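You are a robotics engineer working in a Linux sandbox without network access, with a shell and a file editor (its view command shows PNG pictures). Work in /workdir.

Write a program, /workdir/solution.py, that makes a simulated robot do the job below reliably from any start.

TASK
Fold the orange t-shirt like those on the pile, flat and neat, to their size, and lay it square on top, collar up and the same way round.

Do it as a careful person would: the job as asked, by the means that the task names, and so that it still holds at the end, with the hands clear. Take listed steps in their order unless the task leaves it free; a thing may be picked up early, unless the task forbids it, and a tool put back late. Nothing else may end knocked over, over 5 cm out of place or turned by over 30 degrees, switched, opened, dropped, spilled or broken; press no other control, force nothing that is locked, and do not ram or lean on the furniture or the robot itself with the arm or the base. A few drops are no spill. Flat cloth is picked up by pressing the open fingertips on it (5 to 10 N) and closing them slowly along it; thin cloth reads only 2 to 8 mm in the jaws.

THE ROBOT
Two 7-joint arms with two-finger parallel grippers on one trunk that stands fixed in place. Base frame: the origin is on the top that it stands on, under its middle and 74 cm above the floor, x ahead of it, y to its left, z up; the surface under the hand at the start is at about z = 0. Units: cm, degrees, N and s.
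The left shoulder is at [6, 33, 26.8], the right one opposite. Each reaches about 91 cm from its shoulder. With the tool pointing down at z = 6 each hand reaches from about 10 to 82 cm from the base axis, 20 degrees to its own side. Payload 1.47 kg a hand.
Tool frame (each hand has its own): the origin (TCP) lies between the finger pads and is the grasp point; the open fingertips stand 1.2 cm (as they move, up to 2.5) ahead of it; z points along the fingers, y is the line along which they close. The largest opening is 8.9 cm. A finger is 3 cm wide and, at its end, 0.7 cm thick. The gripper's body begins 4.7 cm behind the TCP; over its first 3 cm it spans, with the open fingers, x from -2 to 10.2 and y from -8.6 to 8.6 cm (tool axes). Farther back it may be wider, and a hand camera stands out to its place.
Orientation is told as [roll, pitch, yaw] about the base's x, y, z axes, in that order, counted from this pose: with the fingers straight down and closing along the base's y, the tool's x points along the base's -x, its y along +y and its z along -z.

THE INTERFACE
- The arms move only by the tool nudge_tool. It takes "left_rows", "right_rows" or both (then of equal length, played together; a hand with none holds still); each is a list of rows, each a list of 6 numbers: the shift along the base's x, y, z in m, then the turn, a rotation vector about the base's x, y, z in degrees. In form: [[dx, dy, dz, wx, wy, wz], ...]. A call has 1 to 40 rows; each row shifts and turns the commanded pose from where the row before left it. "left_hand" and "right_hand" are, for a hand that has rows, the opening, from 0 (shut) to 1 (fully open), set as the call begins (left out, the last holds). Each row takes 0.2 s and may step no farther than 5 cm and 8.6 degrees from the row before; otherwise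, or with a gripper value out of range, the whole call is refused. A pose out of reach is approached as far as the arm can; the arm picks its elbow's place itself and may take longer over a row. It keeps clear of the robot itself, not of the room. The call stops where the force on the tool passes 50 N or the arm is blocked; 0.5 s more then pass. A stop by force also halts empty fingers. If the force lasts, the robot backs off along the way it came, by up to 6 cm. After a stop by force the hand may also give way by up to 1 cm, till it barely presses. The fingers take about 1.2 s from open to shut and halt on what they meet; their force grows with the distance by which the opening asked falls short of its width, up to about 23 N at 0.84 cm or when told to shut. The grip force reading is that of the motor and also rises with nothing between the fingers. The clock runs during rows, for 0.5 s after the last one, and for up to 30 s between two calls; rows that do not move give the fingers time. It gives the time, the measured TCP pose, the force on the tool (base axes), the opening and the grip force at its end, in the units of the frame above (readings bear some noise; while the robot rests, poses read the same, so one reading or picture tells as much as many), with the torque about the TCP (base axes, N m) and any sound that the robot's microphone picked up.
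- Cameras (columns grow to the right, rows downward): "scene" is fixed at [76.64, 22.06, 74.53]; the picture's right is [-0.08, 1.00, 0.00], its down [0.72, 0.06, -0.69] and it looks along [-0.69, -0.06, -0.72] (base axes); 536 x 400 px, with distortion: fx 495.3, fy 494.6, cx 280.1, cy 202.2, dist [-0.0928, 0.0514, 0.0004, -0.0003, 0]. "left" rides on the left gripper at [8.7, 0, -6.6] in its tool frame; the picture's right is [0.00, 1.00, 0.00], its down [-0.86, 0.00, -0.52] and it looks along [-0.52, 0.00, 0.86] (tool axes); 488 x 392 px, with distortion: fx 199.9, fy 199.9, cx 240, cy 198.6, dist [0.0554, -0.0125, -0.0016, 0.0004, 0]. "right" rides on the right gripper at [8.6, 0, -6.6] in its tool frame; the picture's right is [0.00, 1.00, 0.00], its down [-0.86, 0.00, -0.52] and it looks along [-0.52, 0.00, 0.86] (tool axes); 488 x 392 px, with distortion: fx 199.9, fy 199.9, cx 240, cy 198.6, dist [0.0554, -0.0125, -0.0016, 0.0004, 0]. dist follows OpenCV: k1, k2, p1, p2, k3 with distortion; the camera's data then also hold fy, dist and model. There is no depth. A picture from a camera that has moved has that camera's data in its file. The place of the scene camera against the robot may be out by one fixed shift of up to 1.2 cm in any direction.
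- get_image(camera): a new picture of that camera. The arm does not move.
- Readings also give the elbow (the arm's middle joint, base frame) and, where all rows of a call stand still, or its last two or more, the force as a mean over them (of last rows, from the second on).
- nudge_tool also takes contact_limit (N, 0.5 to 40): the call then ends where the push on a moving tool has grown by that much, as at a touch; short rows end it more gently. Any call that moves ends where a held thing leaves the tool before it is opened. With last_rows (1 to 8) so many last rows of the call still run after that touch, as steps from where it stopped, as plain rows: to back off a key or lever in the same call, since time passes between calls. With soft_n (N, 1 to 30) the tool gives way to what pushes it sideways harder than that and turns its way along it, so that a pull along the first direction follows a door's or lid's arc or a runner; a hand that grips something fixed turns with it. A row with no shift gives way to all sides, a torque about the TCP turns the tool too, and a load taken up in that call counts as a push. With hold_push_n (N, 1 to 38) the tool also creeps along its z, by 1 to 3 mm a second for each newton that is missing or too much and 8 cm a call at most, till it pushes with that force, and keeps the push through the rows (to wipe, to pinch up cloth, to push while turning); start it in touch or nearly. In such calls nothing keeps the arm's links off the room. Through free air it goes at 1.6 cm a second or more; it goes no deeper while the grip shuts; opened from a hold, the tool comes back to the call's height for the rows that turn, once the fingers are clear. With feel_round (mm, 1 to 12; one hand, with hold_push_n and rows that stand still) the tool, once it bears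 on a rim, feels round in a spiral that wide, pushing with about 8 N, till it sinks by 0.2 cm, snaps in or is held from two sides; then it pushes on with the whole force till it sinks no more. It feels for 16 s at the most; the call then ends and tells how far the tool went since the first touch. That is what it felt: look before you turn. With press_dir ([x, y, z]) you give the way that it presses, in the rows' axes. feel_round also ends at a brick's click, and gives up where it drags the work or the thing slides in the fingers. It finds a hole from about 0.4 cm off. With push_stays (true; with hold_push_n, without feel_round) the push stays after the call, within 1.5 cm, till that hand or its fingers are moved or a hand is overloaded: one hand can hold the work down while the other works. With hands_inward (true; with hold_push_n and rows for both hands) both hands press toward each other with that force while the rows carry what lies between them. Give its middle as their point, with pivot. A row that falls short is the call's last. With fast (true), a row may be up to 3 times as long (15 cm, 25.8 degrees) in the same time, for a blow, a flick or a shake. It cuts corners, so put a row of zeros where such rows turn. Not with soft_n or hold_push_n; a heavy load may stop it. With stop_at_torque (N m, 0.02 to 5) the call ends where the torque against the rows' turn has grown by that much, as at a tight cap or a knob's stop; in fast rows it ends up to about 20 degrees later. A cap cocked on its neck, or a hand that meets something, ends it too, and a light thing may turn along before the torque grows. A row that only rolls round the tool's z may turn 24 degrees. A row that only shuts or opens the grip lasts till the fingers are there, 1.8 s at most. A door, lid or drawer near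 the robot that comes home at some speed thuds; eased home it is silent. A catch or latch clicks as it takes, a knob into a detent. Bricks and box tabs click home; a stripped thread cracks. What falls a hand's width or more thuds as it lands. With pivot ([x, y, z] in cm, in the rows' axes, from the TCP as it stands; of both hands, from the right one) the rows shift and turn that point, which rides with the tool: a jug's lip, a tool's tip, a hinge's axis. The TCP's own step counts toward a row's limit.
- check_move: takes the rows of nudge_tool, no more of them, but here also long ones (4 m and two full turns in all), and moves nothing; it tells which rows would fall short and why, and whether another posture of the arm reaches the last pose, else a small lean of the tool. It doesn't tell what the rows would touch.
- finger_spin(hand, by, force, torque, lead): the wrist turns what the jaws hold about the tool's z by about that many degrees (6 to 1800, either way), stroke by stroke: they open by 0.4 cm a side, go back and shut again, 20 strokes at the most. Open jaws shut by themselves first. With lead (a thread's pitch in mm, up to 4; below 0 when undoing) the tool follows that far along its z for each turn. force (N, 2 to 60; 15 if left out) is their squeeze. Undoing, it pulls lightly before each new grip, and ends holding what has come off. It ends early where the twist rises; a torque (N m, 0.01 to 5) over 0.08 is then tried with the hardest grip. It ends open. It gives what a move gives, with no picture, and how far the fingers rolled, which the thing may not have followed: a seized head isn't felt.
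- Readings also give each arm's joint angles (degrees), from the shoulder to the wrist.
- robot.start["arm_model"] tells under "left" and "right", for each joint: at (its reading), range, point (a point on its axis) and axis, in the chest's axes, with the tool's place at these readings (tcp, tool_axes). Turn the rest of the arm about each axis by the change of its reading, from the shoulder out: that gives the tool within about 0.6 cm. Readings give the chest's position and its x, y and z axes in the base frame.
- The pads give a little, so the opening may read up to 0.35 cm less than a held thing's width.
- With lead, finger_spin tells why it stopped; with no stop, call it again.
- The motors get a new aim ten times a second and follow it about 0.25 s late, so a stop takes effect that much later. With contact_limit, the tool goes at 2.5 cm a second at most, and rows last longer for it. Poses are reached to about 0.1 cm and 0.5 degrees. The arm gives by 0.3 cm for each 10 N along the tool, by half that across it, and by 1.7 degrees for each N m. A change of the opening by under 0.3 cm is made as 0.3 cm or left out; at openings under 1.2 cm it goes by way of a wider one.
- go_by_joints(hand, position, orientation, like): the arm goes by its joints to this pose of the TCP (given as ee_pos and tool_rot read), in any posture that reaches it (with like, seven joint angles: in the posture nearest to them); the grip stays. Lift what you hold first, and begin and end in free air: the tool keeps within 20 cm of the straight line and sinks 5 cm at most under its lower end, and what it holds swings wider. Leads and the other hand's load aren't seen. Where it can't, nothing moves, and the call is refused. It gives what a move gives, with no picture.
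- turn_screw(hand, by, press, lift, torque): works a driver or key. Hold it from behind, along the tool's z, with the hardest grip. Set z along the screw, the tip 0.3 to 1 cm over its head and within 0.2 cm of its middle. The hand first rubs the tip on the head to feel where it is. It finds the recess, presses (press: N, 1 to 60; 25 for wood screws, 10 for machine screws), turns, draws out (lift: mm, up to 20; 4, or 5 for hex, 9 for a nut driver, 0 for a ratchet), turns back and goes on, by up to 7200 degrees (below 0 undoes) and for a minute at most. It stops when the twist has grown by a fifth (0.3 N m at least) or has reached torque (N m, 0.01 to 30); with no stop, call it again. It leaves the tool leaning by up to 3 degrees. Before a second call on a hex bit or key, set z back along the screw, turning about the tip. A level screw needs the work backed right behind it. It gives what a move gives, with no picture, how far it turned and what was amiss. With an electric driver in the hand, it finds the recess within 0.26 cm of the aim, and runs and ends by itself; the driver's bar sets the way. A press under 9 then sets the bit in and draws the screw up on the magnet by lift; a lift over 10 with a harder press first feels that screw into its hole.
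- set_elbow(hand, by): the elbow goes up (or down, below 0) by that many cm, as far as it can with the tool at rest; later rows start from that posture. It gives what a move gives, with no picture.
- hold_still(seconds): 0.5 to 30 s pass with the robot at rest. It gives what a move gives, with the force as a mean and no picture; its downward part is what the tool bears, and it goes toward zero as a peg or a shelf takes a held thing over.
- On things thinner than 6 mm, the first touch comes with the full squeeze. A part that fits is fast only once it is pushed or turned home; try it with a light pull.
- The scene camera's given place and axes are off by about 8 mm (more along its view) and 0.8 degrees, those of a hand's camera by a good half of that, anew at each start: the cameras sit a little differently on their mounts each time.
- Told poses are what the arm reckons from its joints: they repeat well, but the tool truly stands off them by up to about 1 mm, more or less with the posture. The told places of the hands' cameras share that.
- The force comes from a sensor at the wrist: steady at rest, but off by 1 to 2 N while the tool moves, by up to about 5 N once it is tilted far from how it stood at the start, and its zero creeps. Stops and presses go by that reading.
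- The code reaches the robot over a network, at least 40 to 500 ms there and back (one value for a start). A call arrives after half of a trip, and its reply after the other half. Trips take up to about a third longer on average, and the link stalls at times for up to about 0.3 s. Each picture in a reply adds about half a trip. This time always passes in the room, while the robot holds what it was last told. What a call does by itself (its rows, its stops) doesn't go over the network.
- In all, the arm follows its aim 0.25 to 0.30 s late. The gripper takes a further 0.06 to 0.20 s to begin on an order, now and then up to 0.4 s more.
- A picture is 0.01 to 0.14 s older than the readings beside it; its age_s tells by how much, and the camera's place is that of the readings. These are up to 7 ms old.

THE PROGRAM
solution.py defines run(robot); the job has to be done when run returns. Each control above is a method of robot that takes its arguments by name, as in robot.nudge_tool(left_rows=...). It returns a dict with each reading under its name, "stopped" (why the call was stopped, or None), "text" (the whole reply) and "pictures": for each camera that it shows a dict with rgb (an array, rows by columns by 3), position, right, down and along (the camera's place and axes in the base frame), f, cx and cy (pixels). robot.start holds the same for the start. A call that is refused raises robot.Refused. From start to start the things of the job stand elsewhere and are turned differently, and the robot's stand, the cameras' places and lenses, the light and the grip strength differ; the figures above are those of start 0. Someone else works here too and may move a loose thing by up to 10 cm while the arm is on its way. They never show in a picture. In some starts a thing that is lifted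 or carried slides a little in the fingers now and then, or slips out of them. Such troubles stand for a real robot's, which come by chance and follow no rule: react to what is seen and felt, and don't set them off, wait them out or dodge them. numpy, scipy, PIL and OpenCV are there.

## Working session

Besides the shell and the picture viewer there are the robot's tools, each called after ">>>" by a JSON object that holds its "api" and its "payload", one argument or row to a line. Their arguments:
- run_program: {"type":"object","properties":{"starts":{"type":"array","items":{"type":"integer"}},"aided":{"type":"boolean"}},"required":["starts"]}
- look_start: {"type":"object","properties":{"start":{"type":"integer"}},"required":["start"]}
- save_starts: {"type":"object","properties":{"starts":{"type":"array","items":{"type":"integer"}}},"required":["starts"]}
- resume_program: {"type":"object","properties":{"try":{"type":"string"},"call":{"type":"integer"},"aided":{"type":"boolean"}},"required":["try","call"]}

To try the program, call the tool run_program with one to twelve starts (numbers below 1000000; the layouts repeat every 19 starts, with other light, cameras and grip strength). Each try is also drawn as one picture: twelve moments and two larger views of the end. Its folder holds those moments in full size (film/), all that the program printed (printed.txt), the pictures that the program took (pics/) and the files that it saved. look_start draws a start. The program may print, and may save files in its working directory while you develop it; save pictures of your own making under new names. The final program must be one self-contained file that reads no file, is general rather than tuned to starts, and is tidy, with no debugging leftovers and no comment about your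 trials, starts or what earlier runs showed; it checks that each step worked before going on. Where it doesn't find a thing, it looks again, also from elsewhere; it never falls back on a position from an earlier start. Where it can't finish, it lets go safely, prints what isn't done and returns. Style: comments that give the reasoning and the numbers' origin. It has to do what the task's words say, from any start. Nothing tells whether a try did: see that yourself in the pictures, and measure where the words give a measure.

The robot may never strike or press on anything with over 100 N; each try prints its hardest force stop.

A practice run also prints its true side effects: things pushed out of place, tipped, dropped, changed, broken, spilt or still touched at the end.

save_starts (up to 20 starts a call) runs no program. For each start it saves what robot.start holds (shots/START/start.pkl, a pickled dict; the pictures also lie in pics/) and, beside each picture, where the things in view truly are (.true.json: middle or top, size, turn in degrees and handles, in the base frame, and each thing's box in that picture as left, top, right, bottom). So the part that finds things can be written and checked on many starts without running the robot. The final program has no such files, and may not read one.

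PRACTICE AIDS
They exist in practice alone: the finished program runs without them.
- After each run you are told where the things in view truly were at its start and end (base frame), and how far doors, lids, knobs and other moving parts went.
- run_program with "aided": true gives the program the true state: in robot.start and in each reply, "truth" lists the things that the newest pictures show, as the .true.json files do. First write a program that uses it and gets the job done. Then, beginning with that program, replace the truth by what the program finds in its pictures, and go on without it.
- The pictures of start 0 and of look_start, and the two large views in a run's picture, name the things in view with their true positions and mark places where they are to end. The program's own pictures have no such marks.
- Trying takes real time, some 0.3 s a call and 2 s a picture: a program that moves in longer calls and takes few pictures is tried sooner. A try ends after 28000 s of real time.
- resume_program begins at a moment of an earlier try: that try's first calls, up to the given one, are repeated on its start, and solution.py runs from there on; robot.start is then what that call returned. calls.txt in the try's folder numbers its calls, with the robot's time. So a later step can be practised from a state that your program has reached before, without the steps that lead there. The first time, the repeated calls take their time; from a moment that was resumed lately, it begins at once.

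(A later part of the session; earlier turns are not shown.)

```bash
cd /workdir; ls; ls runs | grep 028; cat runs/028_start198/log.txt | tail -80
```

```text
__pycache__
dev
pics
runs
shots
solution.py
src
src_024
src_027
src_old
start0
tmp
028_start190
028_start198
028_start199
028_start205
028_start210
028_start211
028_start213
028_start214
028_start216
028_start220
028_start221
028_start223
[98] t=188.1 real=578 {'left_rows': 1, 'right_rows': 1} 
     l [56.5, 5.4, 1.1, -135.2, -4.3, -4.3] F [0.2, 0.3, -0.4] w 2.75 g 0.0 q [10, 37, 18, 100, -7, 46, 75]
     r [45.9, -4.6, 1.2, -135.1, 4.1, 4.2] F [0.2, -0.1, 0.1] w 2.75 g 0.1 q [15, 20, 19, 130, -12, 25, -1]
[99] t=190.2 real=591 {'hold_push_n': 6, 'left_rows': 6, 'right_rows': 6} 
     l [56.5, 5.4, 0.2, -135.2, -4.3, -4.3] F [-1.3, 1.1, 6.1] w 2.8 g 1.3 q [10, 38, 18, 99, -7, 45, 76]
     r [46.0, -4.5, 0.1, -135.1, 4.0, 4.2] F [-2.4, -2.1, 6.9] w 2.8 g 0.4 q [15, 21, 18, 129, -13, 24, 0]
[100] t=192.4 real=605 {'hold_push_n': 6, 'left_rows': 2, 'left_hand': 0.0, 'right_rows': 2, 'right_hand': 0.0} 
     l [56.5, 5.3, 0.2, -135.3, -4.3, -4.3] F [-0.5, 0.9, 5.6] w 0.28 g 27.3 q [10, 38, 18, 100, -7, 45, 75]
     r [45.9, -4.4, 0.1, -135.1, 4.4, 4.2] F [-2.2, 0.7, 7.1] w 0.0 g 22.5 q [16, 21, 18, 129, -13, 24, 0]
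[101] t=193.5 real=612 {'left_rows': 1, 'right_rows': 1} 
     l [56.5, 5.3, 0.2, -135.3, -4.3, -4.4] F [-0.5, 1.0, 5.4] w 0.28 g 27.8 q [10, 38, 18, 100, -7, 45, 75]
     r [45.9, -4.4, 0.1, -135.1, 4.4, 4.2] F [-2.3, 0.5, 7.1] w 0.0 g 22.9 q [16, 21, 18, 129, -13, 24, 0]
PINCH [0.28, 0.0]
TROUBLE a pinch caught no cloth
[102] t=194.7 real=621 {'left_rows': 2} 
     l [56.4, 5.4, 2.3, -135.3, -4.3, -4.3] F [-0.2, 0.3, 0.0] w 0.28 g 27.5 q [10, 36, 18, 99, -7, 47, 75]
[103] t=197.2 real=634 {'left_rows': 1, 'left_hand': 5.0, 'right_rows': 1, 'right_hand': 5.0} 
     l [56.4, 5.4, 2.3, -135.3, -4.3, -4.3] F [0.1, 0.1, 0.1] w 5.05 g 0.1 q [10, 35, 18, 100, -7, 47, 75]
     r [45.9, -4.4, 0.1, -135.2, 4.4, 4.1] F [0.1, -0.2, 0.3] w 5.0 g 0.1 q [16, 21, 18, 129, -13, 24, 0]
[104] t=199.4 real=636 {'left_rows': 6, 'right_rows': 6} 
     l [66.3, 3.9, 13.0, -135.2, 0.0, 0.0] F [0.4, -0.2, -0.1] w 5.05 g 0.1 q [16, 45, 15, 63, -11, 72, 75]
     r [47.3, -14.4, 12.7, -134.9, -0.2, 0.2] F [0.2, 0.2, -0.1] w 5.0 g 0.2 q [5, 2, 18, 127, 0, 50, -20]
[105] t=200.4 real=638 {'left_rows': 1, 'right_rows': 1} 
     l [66.3, 3.9, 13.0, -135.2, 0.1, -0.1] F [0.2, 0.0, 0.1] w 5.05 g 0.0 q [16, 45, 15, 63, -11, 71, 75]
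     r [47.4, -14.4, 13.0, -134.9, -0.2, 0.1] F [0.2, 0.0, -0.1] w 5.0 g 0.1 q [5, 2, 18, 127, 0, 50, -20]
[106] t=203.9 real=641 {'left_rows': 12, 'left_hand': 8.9, 'right_rows': 12, 'right_hand': 8.9} 
     l [52.0, 44.0, 20.1, -135.1, 0.1, -0.1] F [0.2, 0.1, 0.2] w 8.88 g 0.1 q [-16, 0, 2, 116, 0, 62, 31]
     r [47.3, -14.3, 14.0, -134.9, -0.2, 0.1] F [0.3, 0.0, -0.1] w 8.88 g 0.0 q [5, 1, 18, 126, 0, 52, -20]
[107] t=207.3 real=644 {'right_rows': 12, 'right_hand': 8.9} 
     r [37.1, 14.6, 33.0, -225.1, 10.4, -10.7] F [-0.2, 0.6, 0.0] w 8.88 g 0.0 q [44, 27, 30, 62, -27, 99, 114]
[108] pic right top2
HALF [0.82, 7.3] [1.03, -7.3]
[109] t=211.0 real=649 {'right_rows': 12, 'right_hand': 2.8} 
     r [46.6, -5.1, 14.0, -135.4, 4.3, 4.4] F [-0.3, 0.1, 0.1] w 2.75 g 0.1 q [6, 4, 27, 124, -1, 45, -9]
[110] t=213.7 real=652 {'left_rows': 9, 'left_hand': 2.8} 
     l [62.8, 10.7, 11.0, -135.3, -0.2, 0.1] F [0.2, 0.1, 0.0] w 2.85 g 0.0 q [8, 33, 16, 88, -10, 60, 72]
[111] t=215.3 real=654 {'left_rows': 3, 'left_hand': 2.8, 'right_rows': 3, 'right_hand': 2.8} 
     l [57.1, 5.0, 3.2, -135.2, -4.1, -4.1] F [0.3, 0.0, 0.1] w 2.85 g 0.0 q [11, 36, 18, 97, -6, 49, 75]
     r [46.5, -5.1, 3.2, -135.5, 4.3, 4.3] F [0.1, -0.1, -0.3] w 2.75 g 0.0 q [10, 17, 23, 129, -11, 28, -2]
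[112] pic left hover
share left 0.66
[113] pic right hover
share right 1.0
[114] t=217.3 real=662 {'left_rows': 1, 'right_rows': 1} 
     l [57.2, 5.0, 1.3, -135.2, -4.3, -4.4] F [0.5, -0.4, 0.2] w 2.85 g 0.2 q [11, 38, 18, 97, -7, 47, 75]
     r [46.6, -5.1, 1.3, -134.9, 4.3, 3.9] F [-0.1, -0.3, 0.0] w 2.75 g 0.1 q [9, 21, 24, 129, -16, 26, 0]
[115] t=219.3 real=693 {'hold_push_n': 6, 'left_rows': 6, 'right_rows': 6} 
     l [57.1, 4.9, 0.2, -135.2, -4.5, -4.4] F [-1.2, 0.5, 6.7] w 2.85 g 1.0 q [11, 39, 17, 97, -7, 46, 75]
     r [46.7, -5.0, 0.1, -134.8, 4.0, 3.9] F [-3.3, -2.2, 8.8] w 2.8 g 0.6 q [10, 23, 23, 128, -17, 25, 1]
[116] t=221.2 real=713 {'hold_push_n': 6, 'left_rows': 2, 'left_hand': 0.0, 'right_rows': 2, 'right_hand': 0.0} 
     l [57.1, 5.0, 0.1, -135.1, -4.5, -4.4] F [-0.6, 0.9, 5.9] w 0.2 g 28.3 q [11, 39, 17, 97, -7, 46, 75]
     r [46.8, -5.1, -0.3, -135.1, 4.2, 3.8] F [1.4, -1.9, 1.8] w 0.0 g 21.9 q [10, 23, 22, 128, -18, 24, 2]
[117] t=222.3 real=722 {'left_rows': 1, 'right_rows': 1} 
     l [57.1, 5.0, 0.1, -135.1, -4.4, -4.4] F [-0.6, 0.9, 5.8] w 0.2 g 27.6 q [11, 39, 17, 97, -7, 46, 75]
     r [46.8, -5.1, -0.3, -135.1, 4.2, 3.8] F [1.3, -2.2, 1.8] w 0.0 g 21.8 q [10, 23, 22, 128, -18, 24, 2]
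PINCH [0.2, 0.0]
TROUBLE a pinch caught no cloth
[118] t=223.5 real=733 {'left_rows': 2} 
     l [57.0, 5.0, 2.3, -135.2, -4.5, -4.4] F [0.4, 0.0, 0.2] w 0.2 g 28.0 q [11, 37, 18, 97, -6, 48, 75]
[119] t=225.4 real=747 {'left_rows': 1, 'left_hand': 5.0, 'right_rows': 1, 'right_hand': 5.0} 
     l [57.0, 4.9, 2.3, -135.2, -4.5, -4.4] F [0.3, 0.0, 0.1] w 5.0 g 0.1 q [11, 37, 18, 97, -6, 48, 75]
     r [46.7, -5.0, -0.3, -134.9, 4.0, 4.0] F [-0.9, -1.3, 2.7] w 5.05 g 0.0 q [10, 23, 22, 128, -17, 25, 1]
[120] t=227.4 real=750 {'left_rows': 6, 'right_rows': 6} 
     l [66.8, 3.4, 13.0, -135.5, -0.3, 0.0] F [-0.1, -0.1, -0.3] w 5.0 g 0.1 q [18, 48, 14, 59, -10, 73, 75]
     r [48.0, -14.8, 12.9, -135.0, 0.4, 0.3] F [0.3, 0.0, -0.4] w 5.0 g 0.1 q [-1, 2, 25, 127, -1, 49, -20]
[121] t=228.5 real=751 {'left_rows': 1, 'right_rows': 1} 
     l [66.8, 3.5, 13.1, -135.4, -0.1, 0.1] F [0.2, -0.1, 0.2] w 5.0 g 0.1 q [18, 47, 14, 59, -10, 73, 75]
     r [48.1, -14.9, 13.0, -135.0, 0.4, 0.2] F [0.1, -0.2, -0.2] w 5.0 g 0.0 q [-1, 3, 25, 126, -1, 50, -20]
[122] t=231.8 real=753 {'left_rows': 12, 'left_hand': 8.9, 'right_rows': 12, 'right_hand': 8.9} 
     l [51.9, 44.0, 19.9, -135.3, 0.2, 0.1] F [0.0, -0.1, 0.5] w 8.88 g 0.0 q [-15, 0, 1, 116, 0, 62, 31]
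     r [48.1, -14.9, 14.0, -135.0, 0.4, 0.2] F [0.4, 0.2, -0.4] w 8.88 g 0.0 q [-1, 2, 25, 125, -1, 51, -20]
[123] t=235.1 real=756 {'right_rows': 12, 'right_hand': 8.9} 
     r [37.9, 14.1, 32.9, -225.2, 10.4, -10.4] F [0.0, 0.3, -0.1] w 8.88 g 0.1 q [40, 28, 34, 62, -28, 99, 114]
[124] pic right top2
[125] t=237.3 real=759 {'left_rows': 1, 'left_hand': 5.0, 'right_rows': 1, 'right_hand': 5.0} 
     l [52.0, 44.0, 20.0, -135.3, 0.4, -0.1] F [0.0, 0.0, 0.0] w 5.0 g 0.0 q [-15, 0, 1, 116, 0, 62, 31]
     r [37.9, 14.1, 33.0, -225.2, 10.4, -10.4] F [0.0, 0.5, 0.0] w 5.0 g 0.0 q [40, 28, 34, 62, -28, 99, 114]
[126] t=238.3 real=760 {'left_rows': 1, 'right_rows': 1} 
     l [52.0, 44.0, 20.0, -135.3, 0.4, -0.1] F [0.0, 0.0, 0.2] w 5.0 g 0.0 q [-15, 0, 1, 116, 0, 62, 31]
     r [37.9, 14.1, 33.0, -225.2, 10.4, -10.4] F [0.1, 0.4, -0.2] w 5.0 g 0.0 q [40, 28, 34, 62, -28, 99, 114]
```

```bash
cd /workdir; wc -l src/*; cat src/a_head.py src/b_arms.py
```

```text
   76 src/a_head.py
  172 src/b_arms.py
  240 src/c_eyes.py
  532 src/d_job.py
   23 src/z_dbg.py
 1043 total
"""Folds the orange t-shirt to the size of those on the pile and lays it on top of them.

The shirt lies on its face. Both hands fold each side, with its sleeve, over the back, bring the
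hem up to the shoulders and turn the packet over like a page, so that its collar shows. Only the
left arm reaches the pile, and a packet that hangs from one hand falls into pleats; so that hand
draws it by its fold round the pile and up over the collars. Every step is planned from a picture
of a hand's camera, checked by another, and tried again if it did not work.

Units: cm, degrees and N, in the base frame.
"""
import contextlib
import itertools
from functools import partial

import cv2
import numpy as np
from scipy.optimize import least_squares
from scipy.spatial import cKDTree
from scipy.spatial.transform import Rotation

HANDS = ("left", "right")
UP = np.array([0.0, 0.0, 1.0])
SHOULDER = {"left": np.array([6.0, 33.0]), "right": np.array([6.0, -33.0])}
FULL_OPEN = 8.9                     # the jaws' largest opening
TIP = 2.5                           # from the TCP to the tips of the shut fingers
LENS = np.array([-8.7, 0.0, 9.1])   # the hand's camera from those tips, upright at yaw 0
EMPTY = 0.09                        # one ply, doubled, reads 0.15 in the jaws; empty jaws read 0
HALF_SPAN = 7.3                     # half the least distance of two hands' fingertips
FOLD_OPENING = 3.6                  # astride a packet's fold: one finger presses 3.2 cm inside it,
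FOLD_INSET = 1.4                    # past the rounds of all plies, the other stands 0.4 outside
PRINT = 10.0                        # cm2 of white that mark a shirt's face; its print has 35
AXLE = 11.5                         # behind a towing hand, the middle of what lies on the table
ROUND = 24.5                        # half the pile's diagonal, half a packet's width and 2 to spare
TOLERANCE = 2.5                     # the task's, for the size and for the edges
TRIES = 4                           # for each step
import pickle, time  # DEV
LOG = open('log.txt', 'w')  # DEV
T0 = time.time()  # DEV
def note(*a): print(*[np.round(x, 2).tolist() if isinstance(x, (np.ndarray, float, np.floating)) else x for x in a], file=LOG, flush=True)  # DEV
V = {}  # DEV


class Trouble(Exception):
    """A step did not go as planned; the job lets go, looks again and may repeat it."""


def unit(degrees):
    return np.array([np.cos(np.radians(degrees)), np.sin(np.radians(degrees))])


def heading(vector):
    return np.degrees(np.arctan2(vector[1], vector[0]))


def nearest_turn(angle, to, period=360.0):
    """The equivalent of `angle` that lies closest to `to`."""
    return to + (angle - to + period / 2) % period - period / 2


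class Frame:
    """Axes on the table: u runs toward a garment's collar, v to the right of that."""

    def __init__(self, origin, angle):
        self.origin, self.angle = np.array(origin, float), angle
        self.u, self.v = unit(angle), unit(angle - 90)

    def at(self, u, v):
        return self.origin + u * self.u + v * self.v

    def local(self, points):
        return (np.asarray(points) - self.origin) @ np.array([self.u, self.v]).T

    def moved(self, u, v):
        return Frame(self.at(u, v), self.angle)


# ---------------------------------------------------------------- moving the hands

def pose(xy, z, yaw, lean=(0.0, 0.0)):
    """A hand's pose: where its shut fingertips are, its yaw and its lean.

    The lean is a level vector, in degrees, toward which the fingers point. The yaw is not
    wrapped: it stays between -360 and 0, the ends of the wrist's turn for an arm that points
    ahead, so that straight blends of these poses never cross the wrist's stop.
    """
    return np.array([xy[0], xy[1], z, yaw, lean[0], lean[1]], float)


def at_height(p, z):
    return np.r_[p[:2], z, p[3:]]


def tilt(lean):
    return Rotation.from_rotvec([lean[1], -lean[0], 0.0], degrees=True)


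def tcp_of(p):
    turn = tilt(p[4:]) * Rotation.from_euler("z", p[3], degrees=True)
    return p[:3] + TIP * turn.apply(UP), turn


def view_pose(xy, height, yaw):
    """Puts the hand's camera over xy.

    It looks 31 degrees in toward the fingers; with the hand pitched by half of that, what lies
    straight below it shows well clear of them.
    """
    p = pose(xy, height, yaw, -15 * unit(yaw))
    p[:3] -= tcp_of(p)[1].apply(LENS)
    return p


def within_reach(hand, p):
    """Leans a hand about its fingertips, as far as its wrist needs to stay in a good range.

    By the arm's model the wrist is 27 cm up the tool, and the arm is stretched with it 63 cm
    from the shoulder (plus an offset of 7.6). Close in, the elbow backs out behind the
    shoulder, where the left arm has the wall: the inner bound keeps it within 10 cm.
    The last joint stops 355 degrees short of the arm's heading; the elbow can lend 7 more.
    """
    arm, p = heading(p[:2] - SHOULDER[hand]), p.copy()
    outward, p[3] = unit(arm), max(p[3], arm - 362)
    inner = np.interp(p[2], [1, 3, 6, 9, 13, 21], [11.5, 16, 21.5, 25.5, 27.5, 28.5])
    for _ in range(4):
        wrist = p[:3] + tilt(p[4:]).apply(np.r_[-7.6 * outward, 27]) - np.r_[SHOULDER[hand], 26.8]
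        excess = max(np.linalg.norm(wrist) - 63, 0) - max(inner - wrist[:2] @ outward, 0)
        p[4:] += np.degrees(excess / 27) * outward
    return p


def blend(hand, start, end, rows):
    """The poses of a straight move. A hand that starts out of range comes into it by degrees."""
    lack = within_reach(hand, start) - start
    return [within_reach(hand, start + (end - start) * t) - (1 - t) * lack
            for t in np.linspace(0, 1, rows + 1)[1:]]


class Arms:
    """Moves the hands through absolute poses, and raises Trouble where they do not get there."""

    def __init__(self, robot):
        self.robot = robot
        self.at = {hand: np.zeros(6) for hand in HANDS}
        self.n = 0  # DEV
        self._read(robot.start, self.at)

    def _read(self, reply, expected):
        self.reply = reply
        for hand in HANDS:
            turn = Rotation.from_euler("xyz", reply[hand + "_tool_rot"], degrees=True)
            fingers = turn.apply(-UP)
            lean = fingers[:2] * np.degrees(1 / np.sinc(np.arccos(min(1.0, -fingers[2])) / np.pi))
            yaw = heading((tilt(lean).inv() * turn).apply([1.0, 0.0, 0.0]))
            tip = np.array(reply[hand + "_ee_pos"]) + TIP * fingers
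            self.at[hand] = pose(tip, tip[2], nearest_turn(yaw, expected[hand][3]), lean)

    def _call(self, control, arguments, expected):
        """Tells whether the call was carried out. A refused one may have been broken off on its
        way, so the hands' poses are then read anew."""
        try:
            reply, carried_out = control(**arguments), True
        except self.robot.Refused as refusal:
            print(f"A move was refused: {refusal}.")
            note('REFUSED', refusal)  # DEV
            reply, carried_out = self.robot.hold_still(seconds=0.5), False
        self._read(reply, expected)
        self.n += 1; d = reply  # DEV
        note(f"[{self.n}] t={d['time_s']} real={time.time()-T0:.0f}", {k: len(x) if 'rows' in k else round(x * 8.9, 1) if '_hand' in k else x for k, x in arguments.items() if k not in ('position', 'orientation', 'like')}, d['stopped'] or '', *[l for l in d['text'].split('\n') if 'reach' in l or 'short' in l or 'sound' in l or 'heard' in l])  # DEV
        for h in [h for h in HANDS if h + '_rows' in arguments or arguments.get('hand') == h]: note('    ', h[0], np.round(self.at[h], 1), 'F', d[h + '_force'], 'w', d[h + '_width'], 'g', d[h + '_grasp_force'], 'q', [int(q) for q in d[h + '_joint angles']])  # DEV
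        if reply["stopped"]:
            raise Trouble(f"a move was stopped ({reply['stopped']})")
        return carried_out

    def progress(self, ways):
        """The index of those poses, on equally long ways, that the hands are nearest to."""
        return np.argmin(sum(np.linalg.norm(np.array(way) - self.at[hand], axis=1)
                             for hand, way in ways.items()))

    def _nudge(self, tracks, opening, options):
        """One call with a pose a row. If it is broken off, the rest is sent again."""
        goal = {**self.at, **{hand: track[-1] for hand, track in tracks.items()}}
        for _ in range(TRIES):
            arguments = dict(options)
            for hand, track in tracks.items():
                stations = [tcp_of(p) for p in [self.at[hand]] + track]
                arguments[hand + "_rows"] = [
                    np.r_[(b - a) / 100, (rb * ra.inv()).as_rotvec(degrees=True)].tolist()
                    for (a, ra), (b, rb) in zip(stations, stations[1:])]
                if opening is not None:
                    arguments[hand + "_hand"] = opening / FULL_OPEN
            if self._call(self.robot.nudge_tool, arguments, goal):
                break
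            done = self.progress(tracks)
            tracks = {hand: track[done:] for hand, track in tracks.items()}
        else:
            raise Trouble("a move was refused again and again")
        # Poses are met to 0.1 cm; only a pressing hand may be higher or lower.
        axes = 2 if "hold_push_n" in options else 3
        for hand in tracks:
            if np.linalg.norm((self.at[hand] - goal[hand])[:axes]) > 1.5:
                raise Trouble(f"the {hand} hand fell short of its aim")

    def move(self, ways, opening=None, step=4.2):
        """Takes each hand through its poses, in step with the other, `step` cm a row at most."""
        if not all(np.isfinite(way).all() for way in ways.values()):
            raise Trouble("the picture gave no place to go to")
        tracks = {hand: [self.at[hand]] for hand in ways}
        for leg in range(max(len(way) for way in ways.values())):
            for rows in range(1, 90):
                legs = {hand: blend(hand, tracks[hand][-1], way[min(leg, len(way) - 1)], rows)
                        for hand, way in ways.items()}
                steps = np.concatenate([np.diff(tracks[hand][-1:] + legs[hand], axis=0)
                                        for hand in ways])
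                # A row may go 5 cm and turn 8.6 degrees.
                if (np.linalg.norm(steps[:, :3], axis=1).max() <= step
                        and np.linalg.norm(steps[:, 3:], axis=1).max() <= 8.0):
                    break
            for hand in ways:
                tracks[hand] += legs[hand]
        # A call takes 40 rows. Cloth is carried in shorter ones, as long ones may be broken off.
        rows, most = len(tracks[next(iter(ways))]) - 1, 12 if any(map(self.holds, ways)) else 40
        for part in np.array_split(np.arange(1, rows + 1), np.ceil(rows / most)):
            self._nudge({hand: [track[i] for i in part] for hand, track in tracks.items()},
                        opening, {})

    def stay(self, hands, rows, opening=None, **options):
        self._nudge({hand: [self.at[hand]] * rows for hand in hands}, opening, options)

    def centre_left_elbow(self):
        """Brings the left elbow back over its arm; dodging the other arm swings it to the wall."""
        p = self.at["left"]
        arm, (place, turn) = heading(p[:2] - SHOULDER["left"]), tcp_of(p)
        # With the third and the fifth joint at zero, the whole arm lies in one upright plane.
        arguments = dict(hand="left", position=place.tolist(),
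                         orientation=turn.as_euler("xyz", degrees=True).tolist(),
                         like=[-arm, 0, 0, 116, 0, 62, p[3] - arm + 180])
        if not self._call(self.robot.go_by_joints, arguments, dict(self.at)):
            raise Trouble("the left elbow could not be brought back")

    def raised(self, hand, z):
        """The hand's pose as it stands, but at least z high."""
        return at_height(self.at[hand], max(self.at[hand][2], z))

    def holds(self, hand):
        """Whether the jaws are shut on cloth, which reads 0.8 cm at the most."""
        return EMPTY < self.reply[hand + "_width"] < 1.5
```

```bash
cd /workdir; cat src/c_eyes.py
```

```text
# ---------------------------------------------------------------- seeing

class Shot:
    """One picture of a hand's camera, with the outlines of the orange things in it."""

    def __init__(self, hand, picture, mounts):
        self.hand, self.picture, self.mounts = hand, picture, mounts
        self.rgb = cv2.GaussianBlur(np.asarray(picture["rgb"], np.float32), (0, 0), 0.7)
        self.matrix = np.array([[picture["f"], 0, picture["cx"]],
                                [0, picture["fy"], picture["cy"]], [0, 0, 1.0]])
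        self.dist = np.array(picture["dist"], float)
        self.blobs = self._find_blobs()

    def _find_blobs(self):
        """Each as (rays of its outline, which of them are a true edge and not a hidden one)."""
        fine = cv2.resize(self.rgb, None, fx=2, fy=2, interpolation=cv2.INTER_LINEAR)
        red, green, blue = np.moveaxis(fine, 2, 0)
        # (R - G) / (R + G) is about 0.35 on the cloth and 0.05 on the table, in any light.
        dark = red < 0.27 * np.percentile(red, 80)
        orange = ((red - green) > 0.19 * (red + green + 10)) & (green > 0.9 * blue) & ~dark
        orange = cv2.morphologyEx(orange.astype(np.uint8), cv2.MORPH_OPEN, np.ones((3, 3)))
        # The black fingers, the gripper's body at the bottom and the rim cut outlines off.
        hidden = cv2.morphologyEx(dark.astype(np.uint8), cv2.MORPH_OPEN, np.ones((9, 9)))
        hidden[-130:] = 1
        labels = cv2.connectedComponents(hidden)[1]
        hidden = (labels == labels[-1, 0]).astype(np.uint8)
        hidden[:1], hidden[:, :1], hidden[:, -1:] = 1, 1, 1
        hidden = cv2.dilate(hidden, np.ones((13, 13)))
        blobs = []
        for contour in cv2.findContours(orange, cv2.RETR_EXTERNAL, cv2.CHAIN_APPROX_NONE)[0]:
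            if cv2.contourArea(contour) > 3000:
                pixels = contour[::2, 0]
                blobs.append((self.rays((pixels - 0.5) / 2), hidden[pixels[:, 1], pixels[:, 0]] == 0))
        return blobs

    def rays(self, pixels):
        flat = cv2.undistortPoints(np.asarray(pixels, float)[:, None], self.matrix, self.dist)[:, 0]
        return np.c_[flat, np.ones(len(flat))]

    def camera(self, mount=None):
        """Place and axes of the camera, with the mount's error (shift, turn) taken out."""
        mount = self.mounts[self.hand] if mount is None else mount
        axes = np.array([self.picture[name] for name in ("right", "down", "along")], float).T
        return (np.array(self.picture["position"], float) + axes @ mount[:3],
                axes @ Rotation.from_rotvec(mount[3:], degrees=True).as_matrix())

    def on_plane(self, rays, z, mount=None):
        place, axes = self.camera(mount)
        ways = rays @ axes.T
        return place[:2] + ways[:, :2] * ((place[2] - z) / np.maximum(-ways[:, 2:], 0.05))

    def from_above(self, frame, us, vs, z):
        """The picture redrawn on the level z: a row for each of us, a column for each of vs."""
        u, v = np.meshgrid(us, vs, indexing="ij")
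        points = np.c_[frame.at(u.reshape(-1, 1), v.reshape(-1, 1)), np.full(u.size, z)]
        place, axes = self.camera()
        pixels = cv2.projectPoints((points - place) @ axes, np.zeros(3), np.zeros(3),
                                   self.matrix, self.dist)[0]
        return cv2.remap(self.rgb, pixels.reshape(*u.shape, 2).astype(np.float32), None,
                         cv2.INTER_LINEAR)

    def outlines(self, z):
        return [Outline(self, rays, seen, z) for rays, seen in self.blobs]

    def outline_near(self, xy, z, least_area=120.0):
        """The orange thing on the level z that is nearest to xy, or None."""
        found = [o for o in self.outlines(z) if least_area < o.area < 2500]
        return max(found, default=None, key=lambda o: cv2.pointPolygonTest(
            o.points.astype(np.float32), tuple(map(float, xy)), True))


class Outline:
    """The outline of an orange thing, taken to lie on the level z."""

    def __init__(self, shot, rays, seen, z):
        self.shot, self.rays, self.seen, self.z = shot, rays, seen, z
        self.points = shot.on_plane(rays, z)
        moments = cv2.moments(self.points.astype(np.float32))
        self.area = moments["m00"]
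        self.centre = np.array([moments["m10"], moments["m01"]]) / max(self.area, 1e-6)
        self.whole = seen.mean() > 0.985

    def on_level(self, z):
        return Outline(self.shot, self.rays, self.seen, z)

    def square_angle(self, near):
        """The direction, of four, that most of the outline runs along or across."""
        chords = np.roll(self.points, -10, 0) - np.roll(self.points, 10, 0)
        angles, lengths = heading(chords.T), np.hypot(*chords.T)
        best = max(range(90), key=lambda a: lengths[abs(nearest_turn(angles, a, 90) - a) < 5].sum())
        for _ in range(3):
            turned = nearest_turn(angles, best, 90)
            close = abs(turned - best) < 8
            best = np.average(turned[close], weights=lengths[close])
        return nearest_turn(best, near, 90)

    def white_print(self, shot=None, z=None):
        """The middle of the white print inside the outline, and the area that it covers.

        It is taken from the outline's own picture and level, unless others are given.
        """
        frame, grid = Frame(self.centre, 90), np.arange(-16, 16, 0.1)
        blue = (shot or self.shot).from_above(frame, grid, grid, z or self.z)[..., 2]
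        corners = np.round((frame.local(self.points)[:, ::-1] + 16) / 0.1).astype(np.int32)
        inside = cv2.fillPoly(np.zeros(blue.shape, np.uint8), [corners], 1)
        inside = cv2.erode(inside, np.ones((15, 15))) > 0
        # The orange cloth has little blue in it; the print has three times as much or more.
        cloth = np.median(blue[inside])
        weight = np.clip((blue - 1.6 * cloth - 15) / (cloth + 15), 0, 1) * inside
        total = weight.sum() + 1e-6
        return frame.at(weight.sum(1) @ grid / total, weight.sum(0) @ grid / total), total * 0.01

    def share_on(self, other, xy, radius=11.0):
        """How much of what shows of this outline around xy lies on the other one."""
        near = self.points[self.seen & (np.linalg.norm(self.points - xy, axis=1) < radius)]
        return np.mean(cKDTree(other.points).query(near)[0] < 0.9) if len(near) > 20 else 0.0


class Shirt:
    """The shirt at its full length, in a frame set on the hem below the middle of the collar."""

    def __init__(self, outline, angle=None):
        self.outline = outline
        if angle is None:
            # Of the four sides of an open shirt only the hem is a long straight edge.
            def flush(a):
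                u = outline.points @ unit(a)
                return np.ptp(outline.points[u < u.min() + 1.5] @ unit(a - 90)) * np.sum(u < u.min() + 1.5)
            angle = max(outline.square_angle(135) + np.array([0, 90, -90, -180]), key=flush)
        frame = Frame(outline.centre, outline.square_angle(angle))
        u, v = frame.local(outline.points).T
        # The two ends of the collar, some 10 cm apart, are the highest points of the outline.
        ends = []
        for _ in range(2):
            free = abs(v - ends[0][1]) > 6 if ends else np.isfinite(v)
            peak = np.flatnonzero(free)[np.argmax(u[free])]
            ends.append((u[peak], v[(u > u[peak] - 0.3) & (abs(v - v[peak]) < 2)].mean()))
        top, middle = np.mean(ends, 0)
        hem = np.median(u[(u < u.min() + 4) & (abs(v - middle) < 6)])
        self.frame, self.length = frame.moved(hem, middle), top - hem
        self.u, self.v = self.frame.local(outline.points).T

    def edge(self, side, low, high):
        """How far the edge on one side (+1 or -1) lies from the middle line, between two u."""
        return np.median(side * self.v[(side * self.v > 0) & (self.u > low) & (self.u < high)])

    def reach(self, side, low, high):
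        """The same for the farthest point."""
        return np.max(side * self.v[(self.u > low) & (self.u < high)])

    def hem_corner(self, side):
        out = self.edge(side, 1.5, 4.5)
        beside = (side * self.v > out - 4) & (side * self.v < out - 1) & (self.u < 6)
        return np.array([np.median(self.u[beside]), side * out])

    def cuff(self, side):
        """The upper and the lower corner of a sleeve that stands out."""
        points, out = np.c_[self.u, self.v], side * self.v
        sleeve = points[(out > out.max() - 6) & (self.u > 0.4 * self.length)]
        return points[np.argmax(out)], sleeve[np.argmax(sleeve @ [-1.0, 0.3 * side])]


class Packet:
    """A folded shirt, in a frame set on its middle."""

    def __init__(self, outline, angle):
        self.outline = outline
        frame = Frame(outline.centre, outline.square_angle(angle))
        points = frame.local(outline.points)
        low, high = points.min(0), points.max(0)
        self.frame = frame.moved(*(low + high) / 2)
        self.length, self.width = high - low
        self.u, self.v = self.frame.local(outline.points).T

    def fold_at(self, v):
        """The u of the folded edge, which lies opposite the collar. Near a corner it is read a
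        little farther in, so that no points of the side edge are mixed in."""
        v = np.clip(v, 3.5 - self.width / 2, self.width / 2 - 3.5)
        return np.median(self.u[(self.u < 4 - self.length / 2) & (abs(self.v - v) < 1.5)])

    def edge(self, side, low, high):
        return np.median(side * self.v[(side * self.v > 0) & (self.u > low) & (self.u < high)])


class Pile(Packet):
    """The top shirt of the pile, from its outlines in a view from aside and one from above."""

    def __init__(self, outlines):
        # The two lines of sight to the middle of the print cross at the height of the top.
        rows, sums = [], []
        for o in outlines:
            place = o.shot.camera()[0]
            slope = (o.white_print()[0] - place[:2]) / (o.z - place[2])
            rows += [[1, 0, -slope[0]], [0, 1, -slope[1]]]
            sums += list(place[:2] - slope * place[2])
        crossing = np.linalg.lstsq(np.array(rows), np.array(sums), rcond=None)[0]
        if np.abs(np.array(rows) @ crossing - sums).max() > 0.5 or not 1 < crossing[2] < 15:
            raise Trouble("the pile moved while it was measured")
        self.print_at, self.top = crossing[:2], crossing[2]
        # A folded shirt is widest about 1 cm under its top. The print lies low on the chest, so
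        # the collar is on the far side of the middle from it.
        above = outlines[-1].on_level(self.top - 1)
        super().__init__(above, heading(above.centre - self.print_at))


def fit_mounts(outlines):
    """Finds how the two hand cameras sit on their mounts from views of one flat outline.

    The told camera poses are off by about 0.45 cm and 0.45 degrees, which would put an edge
    up to 1 cm wrong; the hands' own poses are good to 0.1 cm. So the errors are those that
    make all views agree. Returns them and the share of the outlines that then agrees.
    """
    def placed(errors):
        return [o.shot.on_plane(o.rays, o.z, errors.reshape(2, 6)[HANDS.index(o.shot.hand)])
                for o in outlines]

    def misfit(errors):
        points = placed(errors)
        gaps = [((points[i][mine] - points[j][theirs]) * normals).sum(1)
                for i, mine, j, theirs, normals in links]
        # Neighbouring points err alike, so each counts as if it were only good to 0.8 cm.
        return np.concatenate([np.concatenate(gaps) / 0.8, errors / usual])

    errors, usual = np.zeros(12), np.tile([0.3, 0.3, 0.45, 0.3, 0.3, 0.3], 2)
    for reach in (2.0, 1.0, 0.5, 0.4):
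        points, links, shares = placed(errors), [], np.eye(len(outlines))
        for i, j in itertools.permutations(range(len(outlines)), 2):
            mine = np.flatnonzero(outlines[i].seen)[::5]
            gap, theirs = cKDTree(points[j]).query(points[i][mine])
            shown = outlines[j].seen[theirs]
            keep = shown & (gap < reach)
            along = (np.roll(points[j], -4, 0) - np.roll(points[j], 4, 0))[theirs[keep]]
            normals = along[:, ::-1] * [1, -1] / (np.hypot(*along.T)[:, None] + 1e-9)
            links.append((i, mine[keep], j, theirs[keep], normals))
            shares[i, j] = keep.sum() / max(shown.sum(), 1)
        errors = least_squares(misfit, errors).x
    note('mounts', errors, 'shares', np.maximum(shares, shares.T).min(0))  # DEV
    return dict(zip(HANDS, errors.reshape(2, 6))), np.maximum(shares, shares.T).min()
```

```bash
cd /workdir; sed -n 1,290p src/d_job.py
```

```text
# ---------------------------------------------------------------- ways for the cloth

def arc(start, end, height, lean=(0.0, 0.0), count=14):
    """Poses on half an ellipse from start to end, leaning by `lean` more at its top."""
    way = []
    for t in np.linspace(0, 1, count + 1)[1:]:
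        p = start + (end - start) * t
        p[:2] = start[:2] + (end[:2] - start[:2]) * (1 - np.cos(np.pi * t)) / 2
        p[2] += height * np.sin(np.pi * t)
        p[4:] += np.asarray(lean) * np.sin(np.pi * t)
        way.append(p)
    return way


def corner_pose(frame, uv, z, lean=0.0, apart=9.0):
    """One of two hands on an edge that lies across frame.u; the jaws close along u.

    The right hand's camera then stands out toward the left hand. Upright, they would touch with
    the fingertips 15.7 cm apart; each degree that they lean apart gains 0.165 cm.
    """
    return pose(frame.at(*uv), z, frame.angle - 270,
                lean * frame.u - np.sign(uv[1]) * apart * frame.v)


def towing_pose(axle, course, z, twist=0.0, pitch=0.0):
    """The left hand as it draws a packet by its fold, in the direction `course`.

    A drawn packet follows like a cart whose axle is the middle of the part that lies on the
    table. While that point goes straight ahead or stands, nothing is scrubbed sideways.
    """
    return pose(axle + AXLE * unit(course), z, course - 270 + twist, -pitch * unit(course))


def way_round(pile, grip):
    """Places of the axle and courses, on a spiral from the grip to the pile's collar side."""
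    course = grip[3] + 270
    axle = grip[:2] - AXLE * unit(course)
    # Measured from the side that faces the robot, since the table ends behind the pile.
    first, last = (nearest_turn(a, 180) for a in (heading(axle - pile.origin), pile.angle))
    spare = np.linalg.norm(axle - pile.origin) - ROUND
    way = []
    for t in np.linspace(0, 1, 11)[1:]:
        ahead = pile.origin + (ROUND + spare * (1 - t) ** 2) * unit(first + (last - first) * t)
        # Over a short way the packet slides rather than turns: 5 degrees a cm at the most.
        limit = 5 * np.linalg.norm(ahead - axle)
        course += np.clip(nearest_turn(heading(ahead - axle), course) - course, -limit, limit)
        axle = ahead
        way.append((axle, course))
    return way


# ---------------------------------------------------------------- the job

class Job:
    def __init__(self, robot):
        self.robot, self.arms = robot, Arms(robot)
        self.mounts = {hand: np.zeros(6) for hand in HANDS}
        self.shirt = None       # as last seen at its full length
        self.packet = None      # as last seen folded in half
        self.expected = None    # the packet's frame by the hands' last work on it
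        self.pile = None        # as last seen without the shirt
        self.stack = None       # the pile with the shirt on it
        self.poor_grips = 0     # how often the packet's corners had to be let go again

    def steps(self):
        """Each as (what it is for, the check that it is done, the work that does it)."""
        return [
            ("found", lambda: self.shirt is not None, self.survey),
            ("compared with the pile", lambda: self.pile is not None, self.measure_pile),
            ("folded on one side", partial(self.is_side_in, 1), partial(self.fold_side, 1)),
            ("folded on the other", partial(self.is_side_in, -1), partial(self.fold_side, -1)),
            ("folded in half", self.is_halved, self.fold_in_half),
            ("turned collar up", self.is_face_up, self.turn_over),
            ("laid on the pile", self.is_on_pile, self.lay_on_pile),
        ]

    def bring_about(self, done, work):
        """Checks, works and checks again, a few times over. Tells whether it is done."""
        for tries_left in range(TRIES, -1, -1):
            try:
                if done():
                    return True
                if tries_left:
                    work()
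            # An outline that is too odd to be measured raises ValueError.
            except (Trouble, ValueError, self.robot.Refused) as trouble:
                print(f"Trouble: {trouble}.")
                note('TROUBLE', trouble)  # DEV
                self.let_go()
        return False

    # ------------------------------------------------------------ looking

    def shoot(self, hand):
        reply = self.robot.get_image(camera=hand)
        self.arms.n += 1; tag = getattr(self, 'tag', hand)  # DEV
        pickle.dump(dict(reply["pictures"][hand], hand=hand, mount=self.mounts.get(hand, np.zeros(6)), truth=reply.get('truth'), o=getattr(self, 'F0', Frame((45, 2), 135)).origin, u=getattr(self, 'F0', Frame((45, 2), 135)).u), open(f'p{self.arms.n:03d}_{tag}.pkl', 'wb'))  # DEV
        note(f'[{self.arms.n}] pic {hand} {tag}')  # DEV
        return Shot(hand, reply["pictures"][hand], self.mounts)

    def left_aside(self):
        """Takes the left hand up and out of the right camera's view."""
        arms = self.arms
        way = [arms.raised("left", 10), pose((52, 44), 20, np.clip(arms.at["left"][3], -225, -90))]
        if np.linalg.norm(arms.at["left"][:3] - way[-1][:3]) > 1:
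            # Round the front of the left arm's foot, which its hand cannot pass closely.
            if arms.at["left"][0] < 25:
                way.insert(1, pose((34, 14), 12, way[-1][3]))
            arms.move({"left": way, "right": [arms.raised("right", 14)]}, FULL_OPEN)

    def right_aside(self):
        """Takes the right hand out of the left one's way, to where its camera sees the pile."""
        aside = pose((58, 4), 30, -110, 60 * unit(70))
        self.arms.move({"right": [self.arms.raised("right", 20), aside]}, FULL_OPEN)

    def look(self, hand, xy, z, height, yaw):
        """The whole outline of the cloth around xy, from above; if need be from several sides."""
        for turn in (yaw, yaw, -135, -60 if yaw < -135 else -210):
            # The picture reaches farther on the fingers' side, so the camera stands a little back.
            view = view_pose(xy - 0.11 * height * unit(turn), height, turn)
            self.arms.move({hand: [view]}, FULL_OPEN)
            outline = self.shoot(hand).outline_near(xy, z)
            if outline is not None and outline.whole:
                return outline
            if outline is not None:
                xy = outline.centre
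        raise Trouble("the shirt is not to be seen as a whole")

    def look_at_shirt(self):
        """From 44 cm up the picture takes in the open shirt, which lies about 0.3 cm thick."""
        frame = self.shirt.frame
        self.left_aside()
        return self.look("right", frame.at(self.shirt.length / 2, 0), 0.3, 44, frame.angle - 360)

    def look_at_packet(self, hand):
        """Finds the folded shirt on the table; its edges are widest about 0.8 cm above it."""
        outline = self.look(hand, self.expected.origin, 0.8, 32, -135)
        packet = Packet(outline, self.expected.angle)
        note('PACKET', self.tag, packet.frame.origin, packet.frame.angle, 'size', packet.width, packet.length, 'fill', outline.area / packet.width / packet.length, 'print', packet.frame.local(outline.white_print()[0]), outline.white_print()[1])  # DEV
        if np.linalg.norm(packet.frame.origin - self.pile.frame.origin) < self.pile.width:
            raise Trouble("the shirt is not to be told from the pile")
        if max(abs(packet.width - self.pile.width), abs(packet.length - self.pile.length)) > 6:
            raise Trouble("the shirt does not lie as a packet")
        self.packet = packet

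    def survey(self):
        """Finds the shirt, and calibrates both cameras on its outline from several sides."""
        self.tag = 'first'  # DEV
        self.left_aside()
        outlines = [self.look("right", np.array([31.0, 15.0]), 0.3, 44, -215)]
        middle = outlines[0].centre
        # Views that differ in height and in place show a mount's turn, those that differ in
        # yaw show its shift. The left hand keeps in front of its foot, for its elbow's sake.
        views = [("right", (8, 8), 30, -135), ("right", (-2, -10), 34, -135),
                 ("right", (2, -6), 30, -45), ("left", (22, 20), 32, -90),
                 ("left", (12, 0), 32, -90), ("left", (12, 6), 34, -150)]
        self.tag = 'cal'  # DEV
        for hand, offset, height, yaw in views:
            ways = {hand: [view_pose(middle + offset, height, yaw)]}
            if hand == "left":
                ways["right"] = [pose((40, -24), 24, -135)]
            self.arms.move(ways, FULL_OPEN)
            outlines.append(self.shoot(hand).outline_near(middle, 0.3))
        outlines = [o for o in outlines if o is not None]
        mounts, agreement = fit_mounts(outlines)
        if agreement < 0.6 or len(outlines) < 6:
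            raise Trouble("the views of the shirt do not agree")
        self.mounts.update(mounts)
        self.shirt = Shirt(outlines[0].on_level(0.3))
        self.F0 = self.shirt.frame  # DEV

    def find_pile(self):
        """The pile as it stands now: its place, the way its collars point, its size and height."""
        # The search begins beside the shirt, on the left arm's side of the table.
        guess = self.shirt.frame.at(16, 42) if self.pile is None else self.pile.frame.origin

        def view(xy, height):
            way = [self.arms.raised("left", 16), view_pose(xy, height, -90)]
            self.arms.move({"left": way}, FULL_OPEN)
            # The level is a first guess, good enough to tell a printed packet from other things.
            found = [o for o in self.shoot("left").outlines(6.0)
                     if 200 < o.area < 800 and o.white_print()[1] > PRINT]
            return min(found, key=lambda o: np.linalg.norm(o.centre - guess), default=None)

        for offset in ((0, 0), (-6, 16), (-6, -16)):
            found = view(guess + offset, 38)
            if found is not None:
                break
        else:
            raise Trouble("the pile is not to be seen")
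        views = [view(found.centre + offset, 34) for offset in ((-14, 1), (0, 1))]
        if any(o is None or not o.whole for o in views):
            raise Trouble("the pile is not to be seen as a whole")
        pile = Pile(views)
        note('PILE', pile.frame.origin, pile.frame.angle - 90, 'size', pile.width, pile.length, 'top', pile.top, 'print', pile.frame.local(pile.print_at))  # DEV
        return pile

    def measure_pile(self):
        self.tag = 'pile'  # DEV
        self.pile = self.find_pile()
        picked(self)  # DEV

    # ------------------------------------------------------------ holding cloth

    def pinch(self, grips, outline, opening, force, clear):
        """Pinches the cloth at the given poses; `clear` is a height just over the cloth."""
        arms, hands = self.arms, list(grips)
        arms.move({hand: [at_height(p, clear + 2)] for hand, p in grips.items()}, opening)
        self.tag = 'hover'  # DEV
        for hand, p in grips.items():
            there = self.shoot(hand).outline_near(p[:2], outline.z, 30)
            note('share', hand, there and there.share_on(outline, p[:2]))  # DEV
            # From so close a thick edge is seen aslant, and only two thirds of it may match.
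            if there is None or there.share_on(outline, p[:2]) < 0.4:
                raise Trouble("the shirt no longer lies where it was seen")
        arms.move({hand: [at_height(p, clear)] for hand, p in grips.items()})
        # The press closes in at 1.6 cm a second or more, and a row takes 0.2 s.
        arms.stay(hands, 3 + int(np.ceil(2.4 * clear)), hold_push_n=force)
        arms.stay(hands, 2, 0.0, hold_push_n=force)
        arms.stay(hands, 1)
        note('PINCH', [arms.reply[h + '_width'] for h in hands])  # DEV
        if not all(arms.holds(hand) for hand in hands):
            raise Trouble("a pinch caught no cloth")

    def carry(self, ways, no_return, step=4.2):
        """Carries the cloth along the ways. If a hand loses it, the other still sets it down.

        It goes back if that happens before the share `no_return` of the way, else it goes on.
        """
        ways = {hand: [self.arms.at[hand]] + way for hand, way in ways.items()}
        try:
            if self.slip(ways, step): raise Trouble('slip')  # DEV
            self.arms.move({hand: way[1:] for hand, way in ways.items()}, step=step)
        except Trouble:
            if all(self.arms.holds(hand) for hand in ways):
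                raise
            done, count = self.arms.progress(ways), len(next(iter(ways.values())))
            rest = slice(done, None, 1 if done >= no_return * count else -1)
            self.arms.move({hand: way[rest] for hand, way in ways.items()}, step=step)

    def release(self, hands, onward):
        """Opens wide, so that the pinched ridge springs flat, and leaves along `onward`."""
        self.arms.stay(hands, 1, 5.0)
        self.arms.move({hand: [self.arms.at[hand] + np.r_[out * onward, up, 0, 0, 0]
                               for out, up in ((2, 0), (3, 2))] for hand in hands}, step=1.4)

    def part_hands(self):
        """Takes two hands that have worked side by side up, apart and back from the left foot."""
        frame, ways = self.shirt.frame, {}
        for hand, side in zip(HANDS, (1, -1)):
            p = self.arms.raised(hand, 9)
            ways[hand] = [p, pose(p[:2] - 8 * frame.u + 6 * side * frame.v, 13, p[3])]
        self.arms.move(ways)

    def let_go(self):
        """Sets down whatever the hands hold, opens them and lifts them clear."""
        arms = self.arms
        with contextlib.suppress(Trouble, self.robot.Refused):
            ways = {}
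            for hand in filter(arms.holds, HANDS):
                p = arms.at[hand]
                # 15 cm is half the pile's diagonal and the width of a finger.
                over_pile = np.linalg.norm(p[:2] - self.pile.frame.origin) < 15
                # Fingers that opened while they pressed would push the top ply into wrinkles.
                ways[hand] = [at_height(p, 2.6 + over_pile * self.pile.top)]
            if ways:
                arms.move(ways, step=2.0)
        with contextlib.suppress(Trouble, self.robot.Refused):
            arms.stay(HANDS, 1, 5.0)
        with contextlib.suppress(Trouble, self.robot.Refused):
            if self.shirt and np.linalg.norm(arms.at["left"][:2] - arms.at["right"][:2]) < 20:
                self.part_hands()
            arms.move({hand: [arms.raised(hand, 13)] for hand in HANDS})

    # ------------------------------------------------------------ the sides

    def crease(self):
        """How far from the middle line the sides are folded. The pile's rim is rounded, so its
        outline reads a little under its width."""
        return (self.pile.width + 0.3) / 2

    def hands_for(self, side):
        """The hands that have work on this side: the left one its sleeve, the right one its hem."""
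        shirt = self.shirt
        out = {"left": shirt.reach(side, 0.6 * shirt.length, shirt.length),
               "right": shirt.hem_corner(side)[1] * side}
        return [hand for hand in HANDS if out[hand] > self.crease() + TOLERANCE]

    def is_side_in(self, side):
        self.tag = 'top%d' % (side < 0)  # DEV
```

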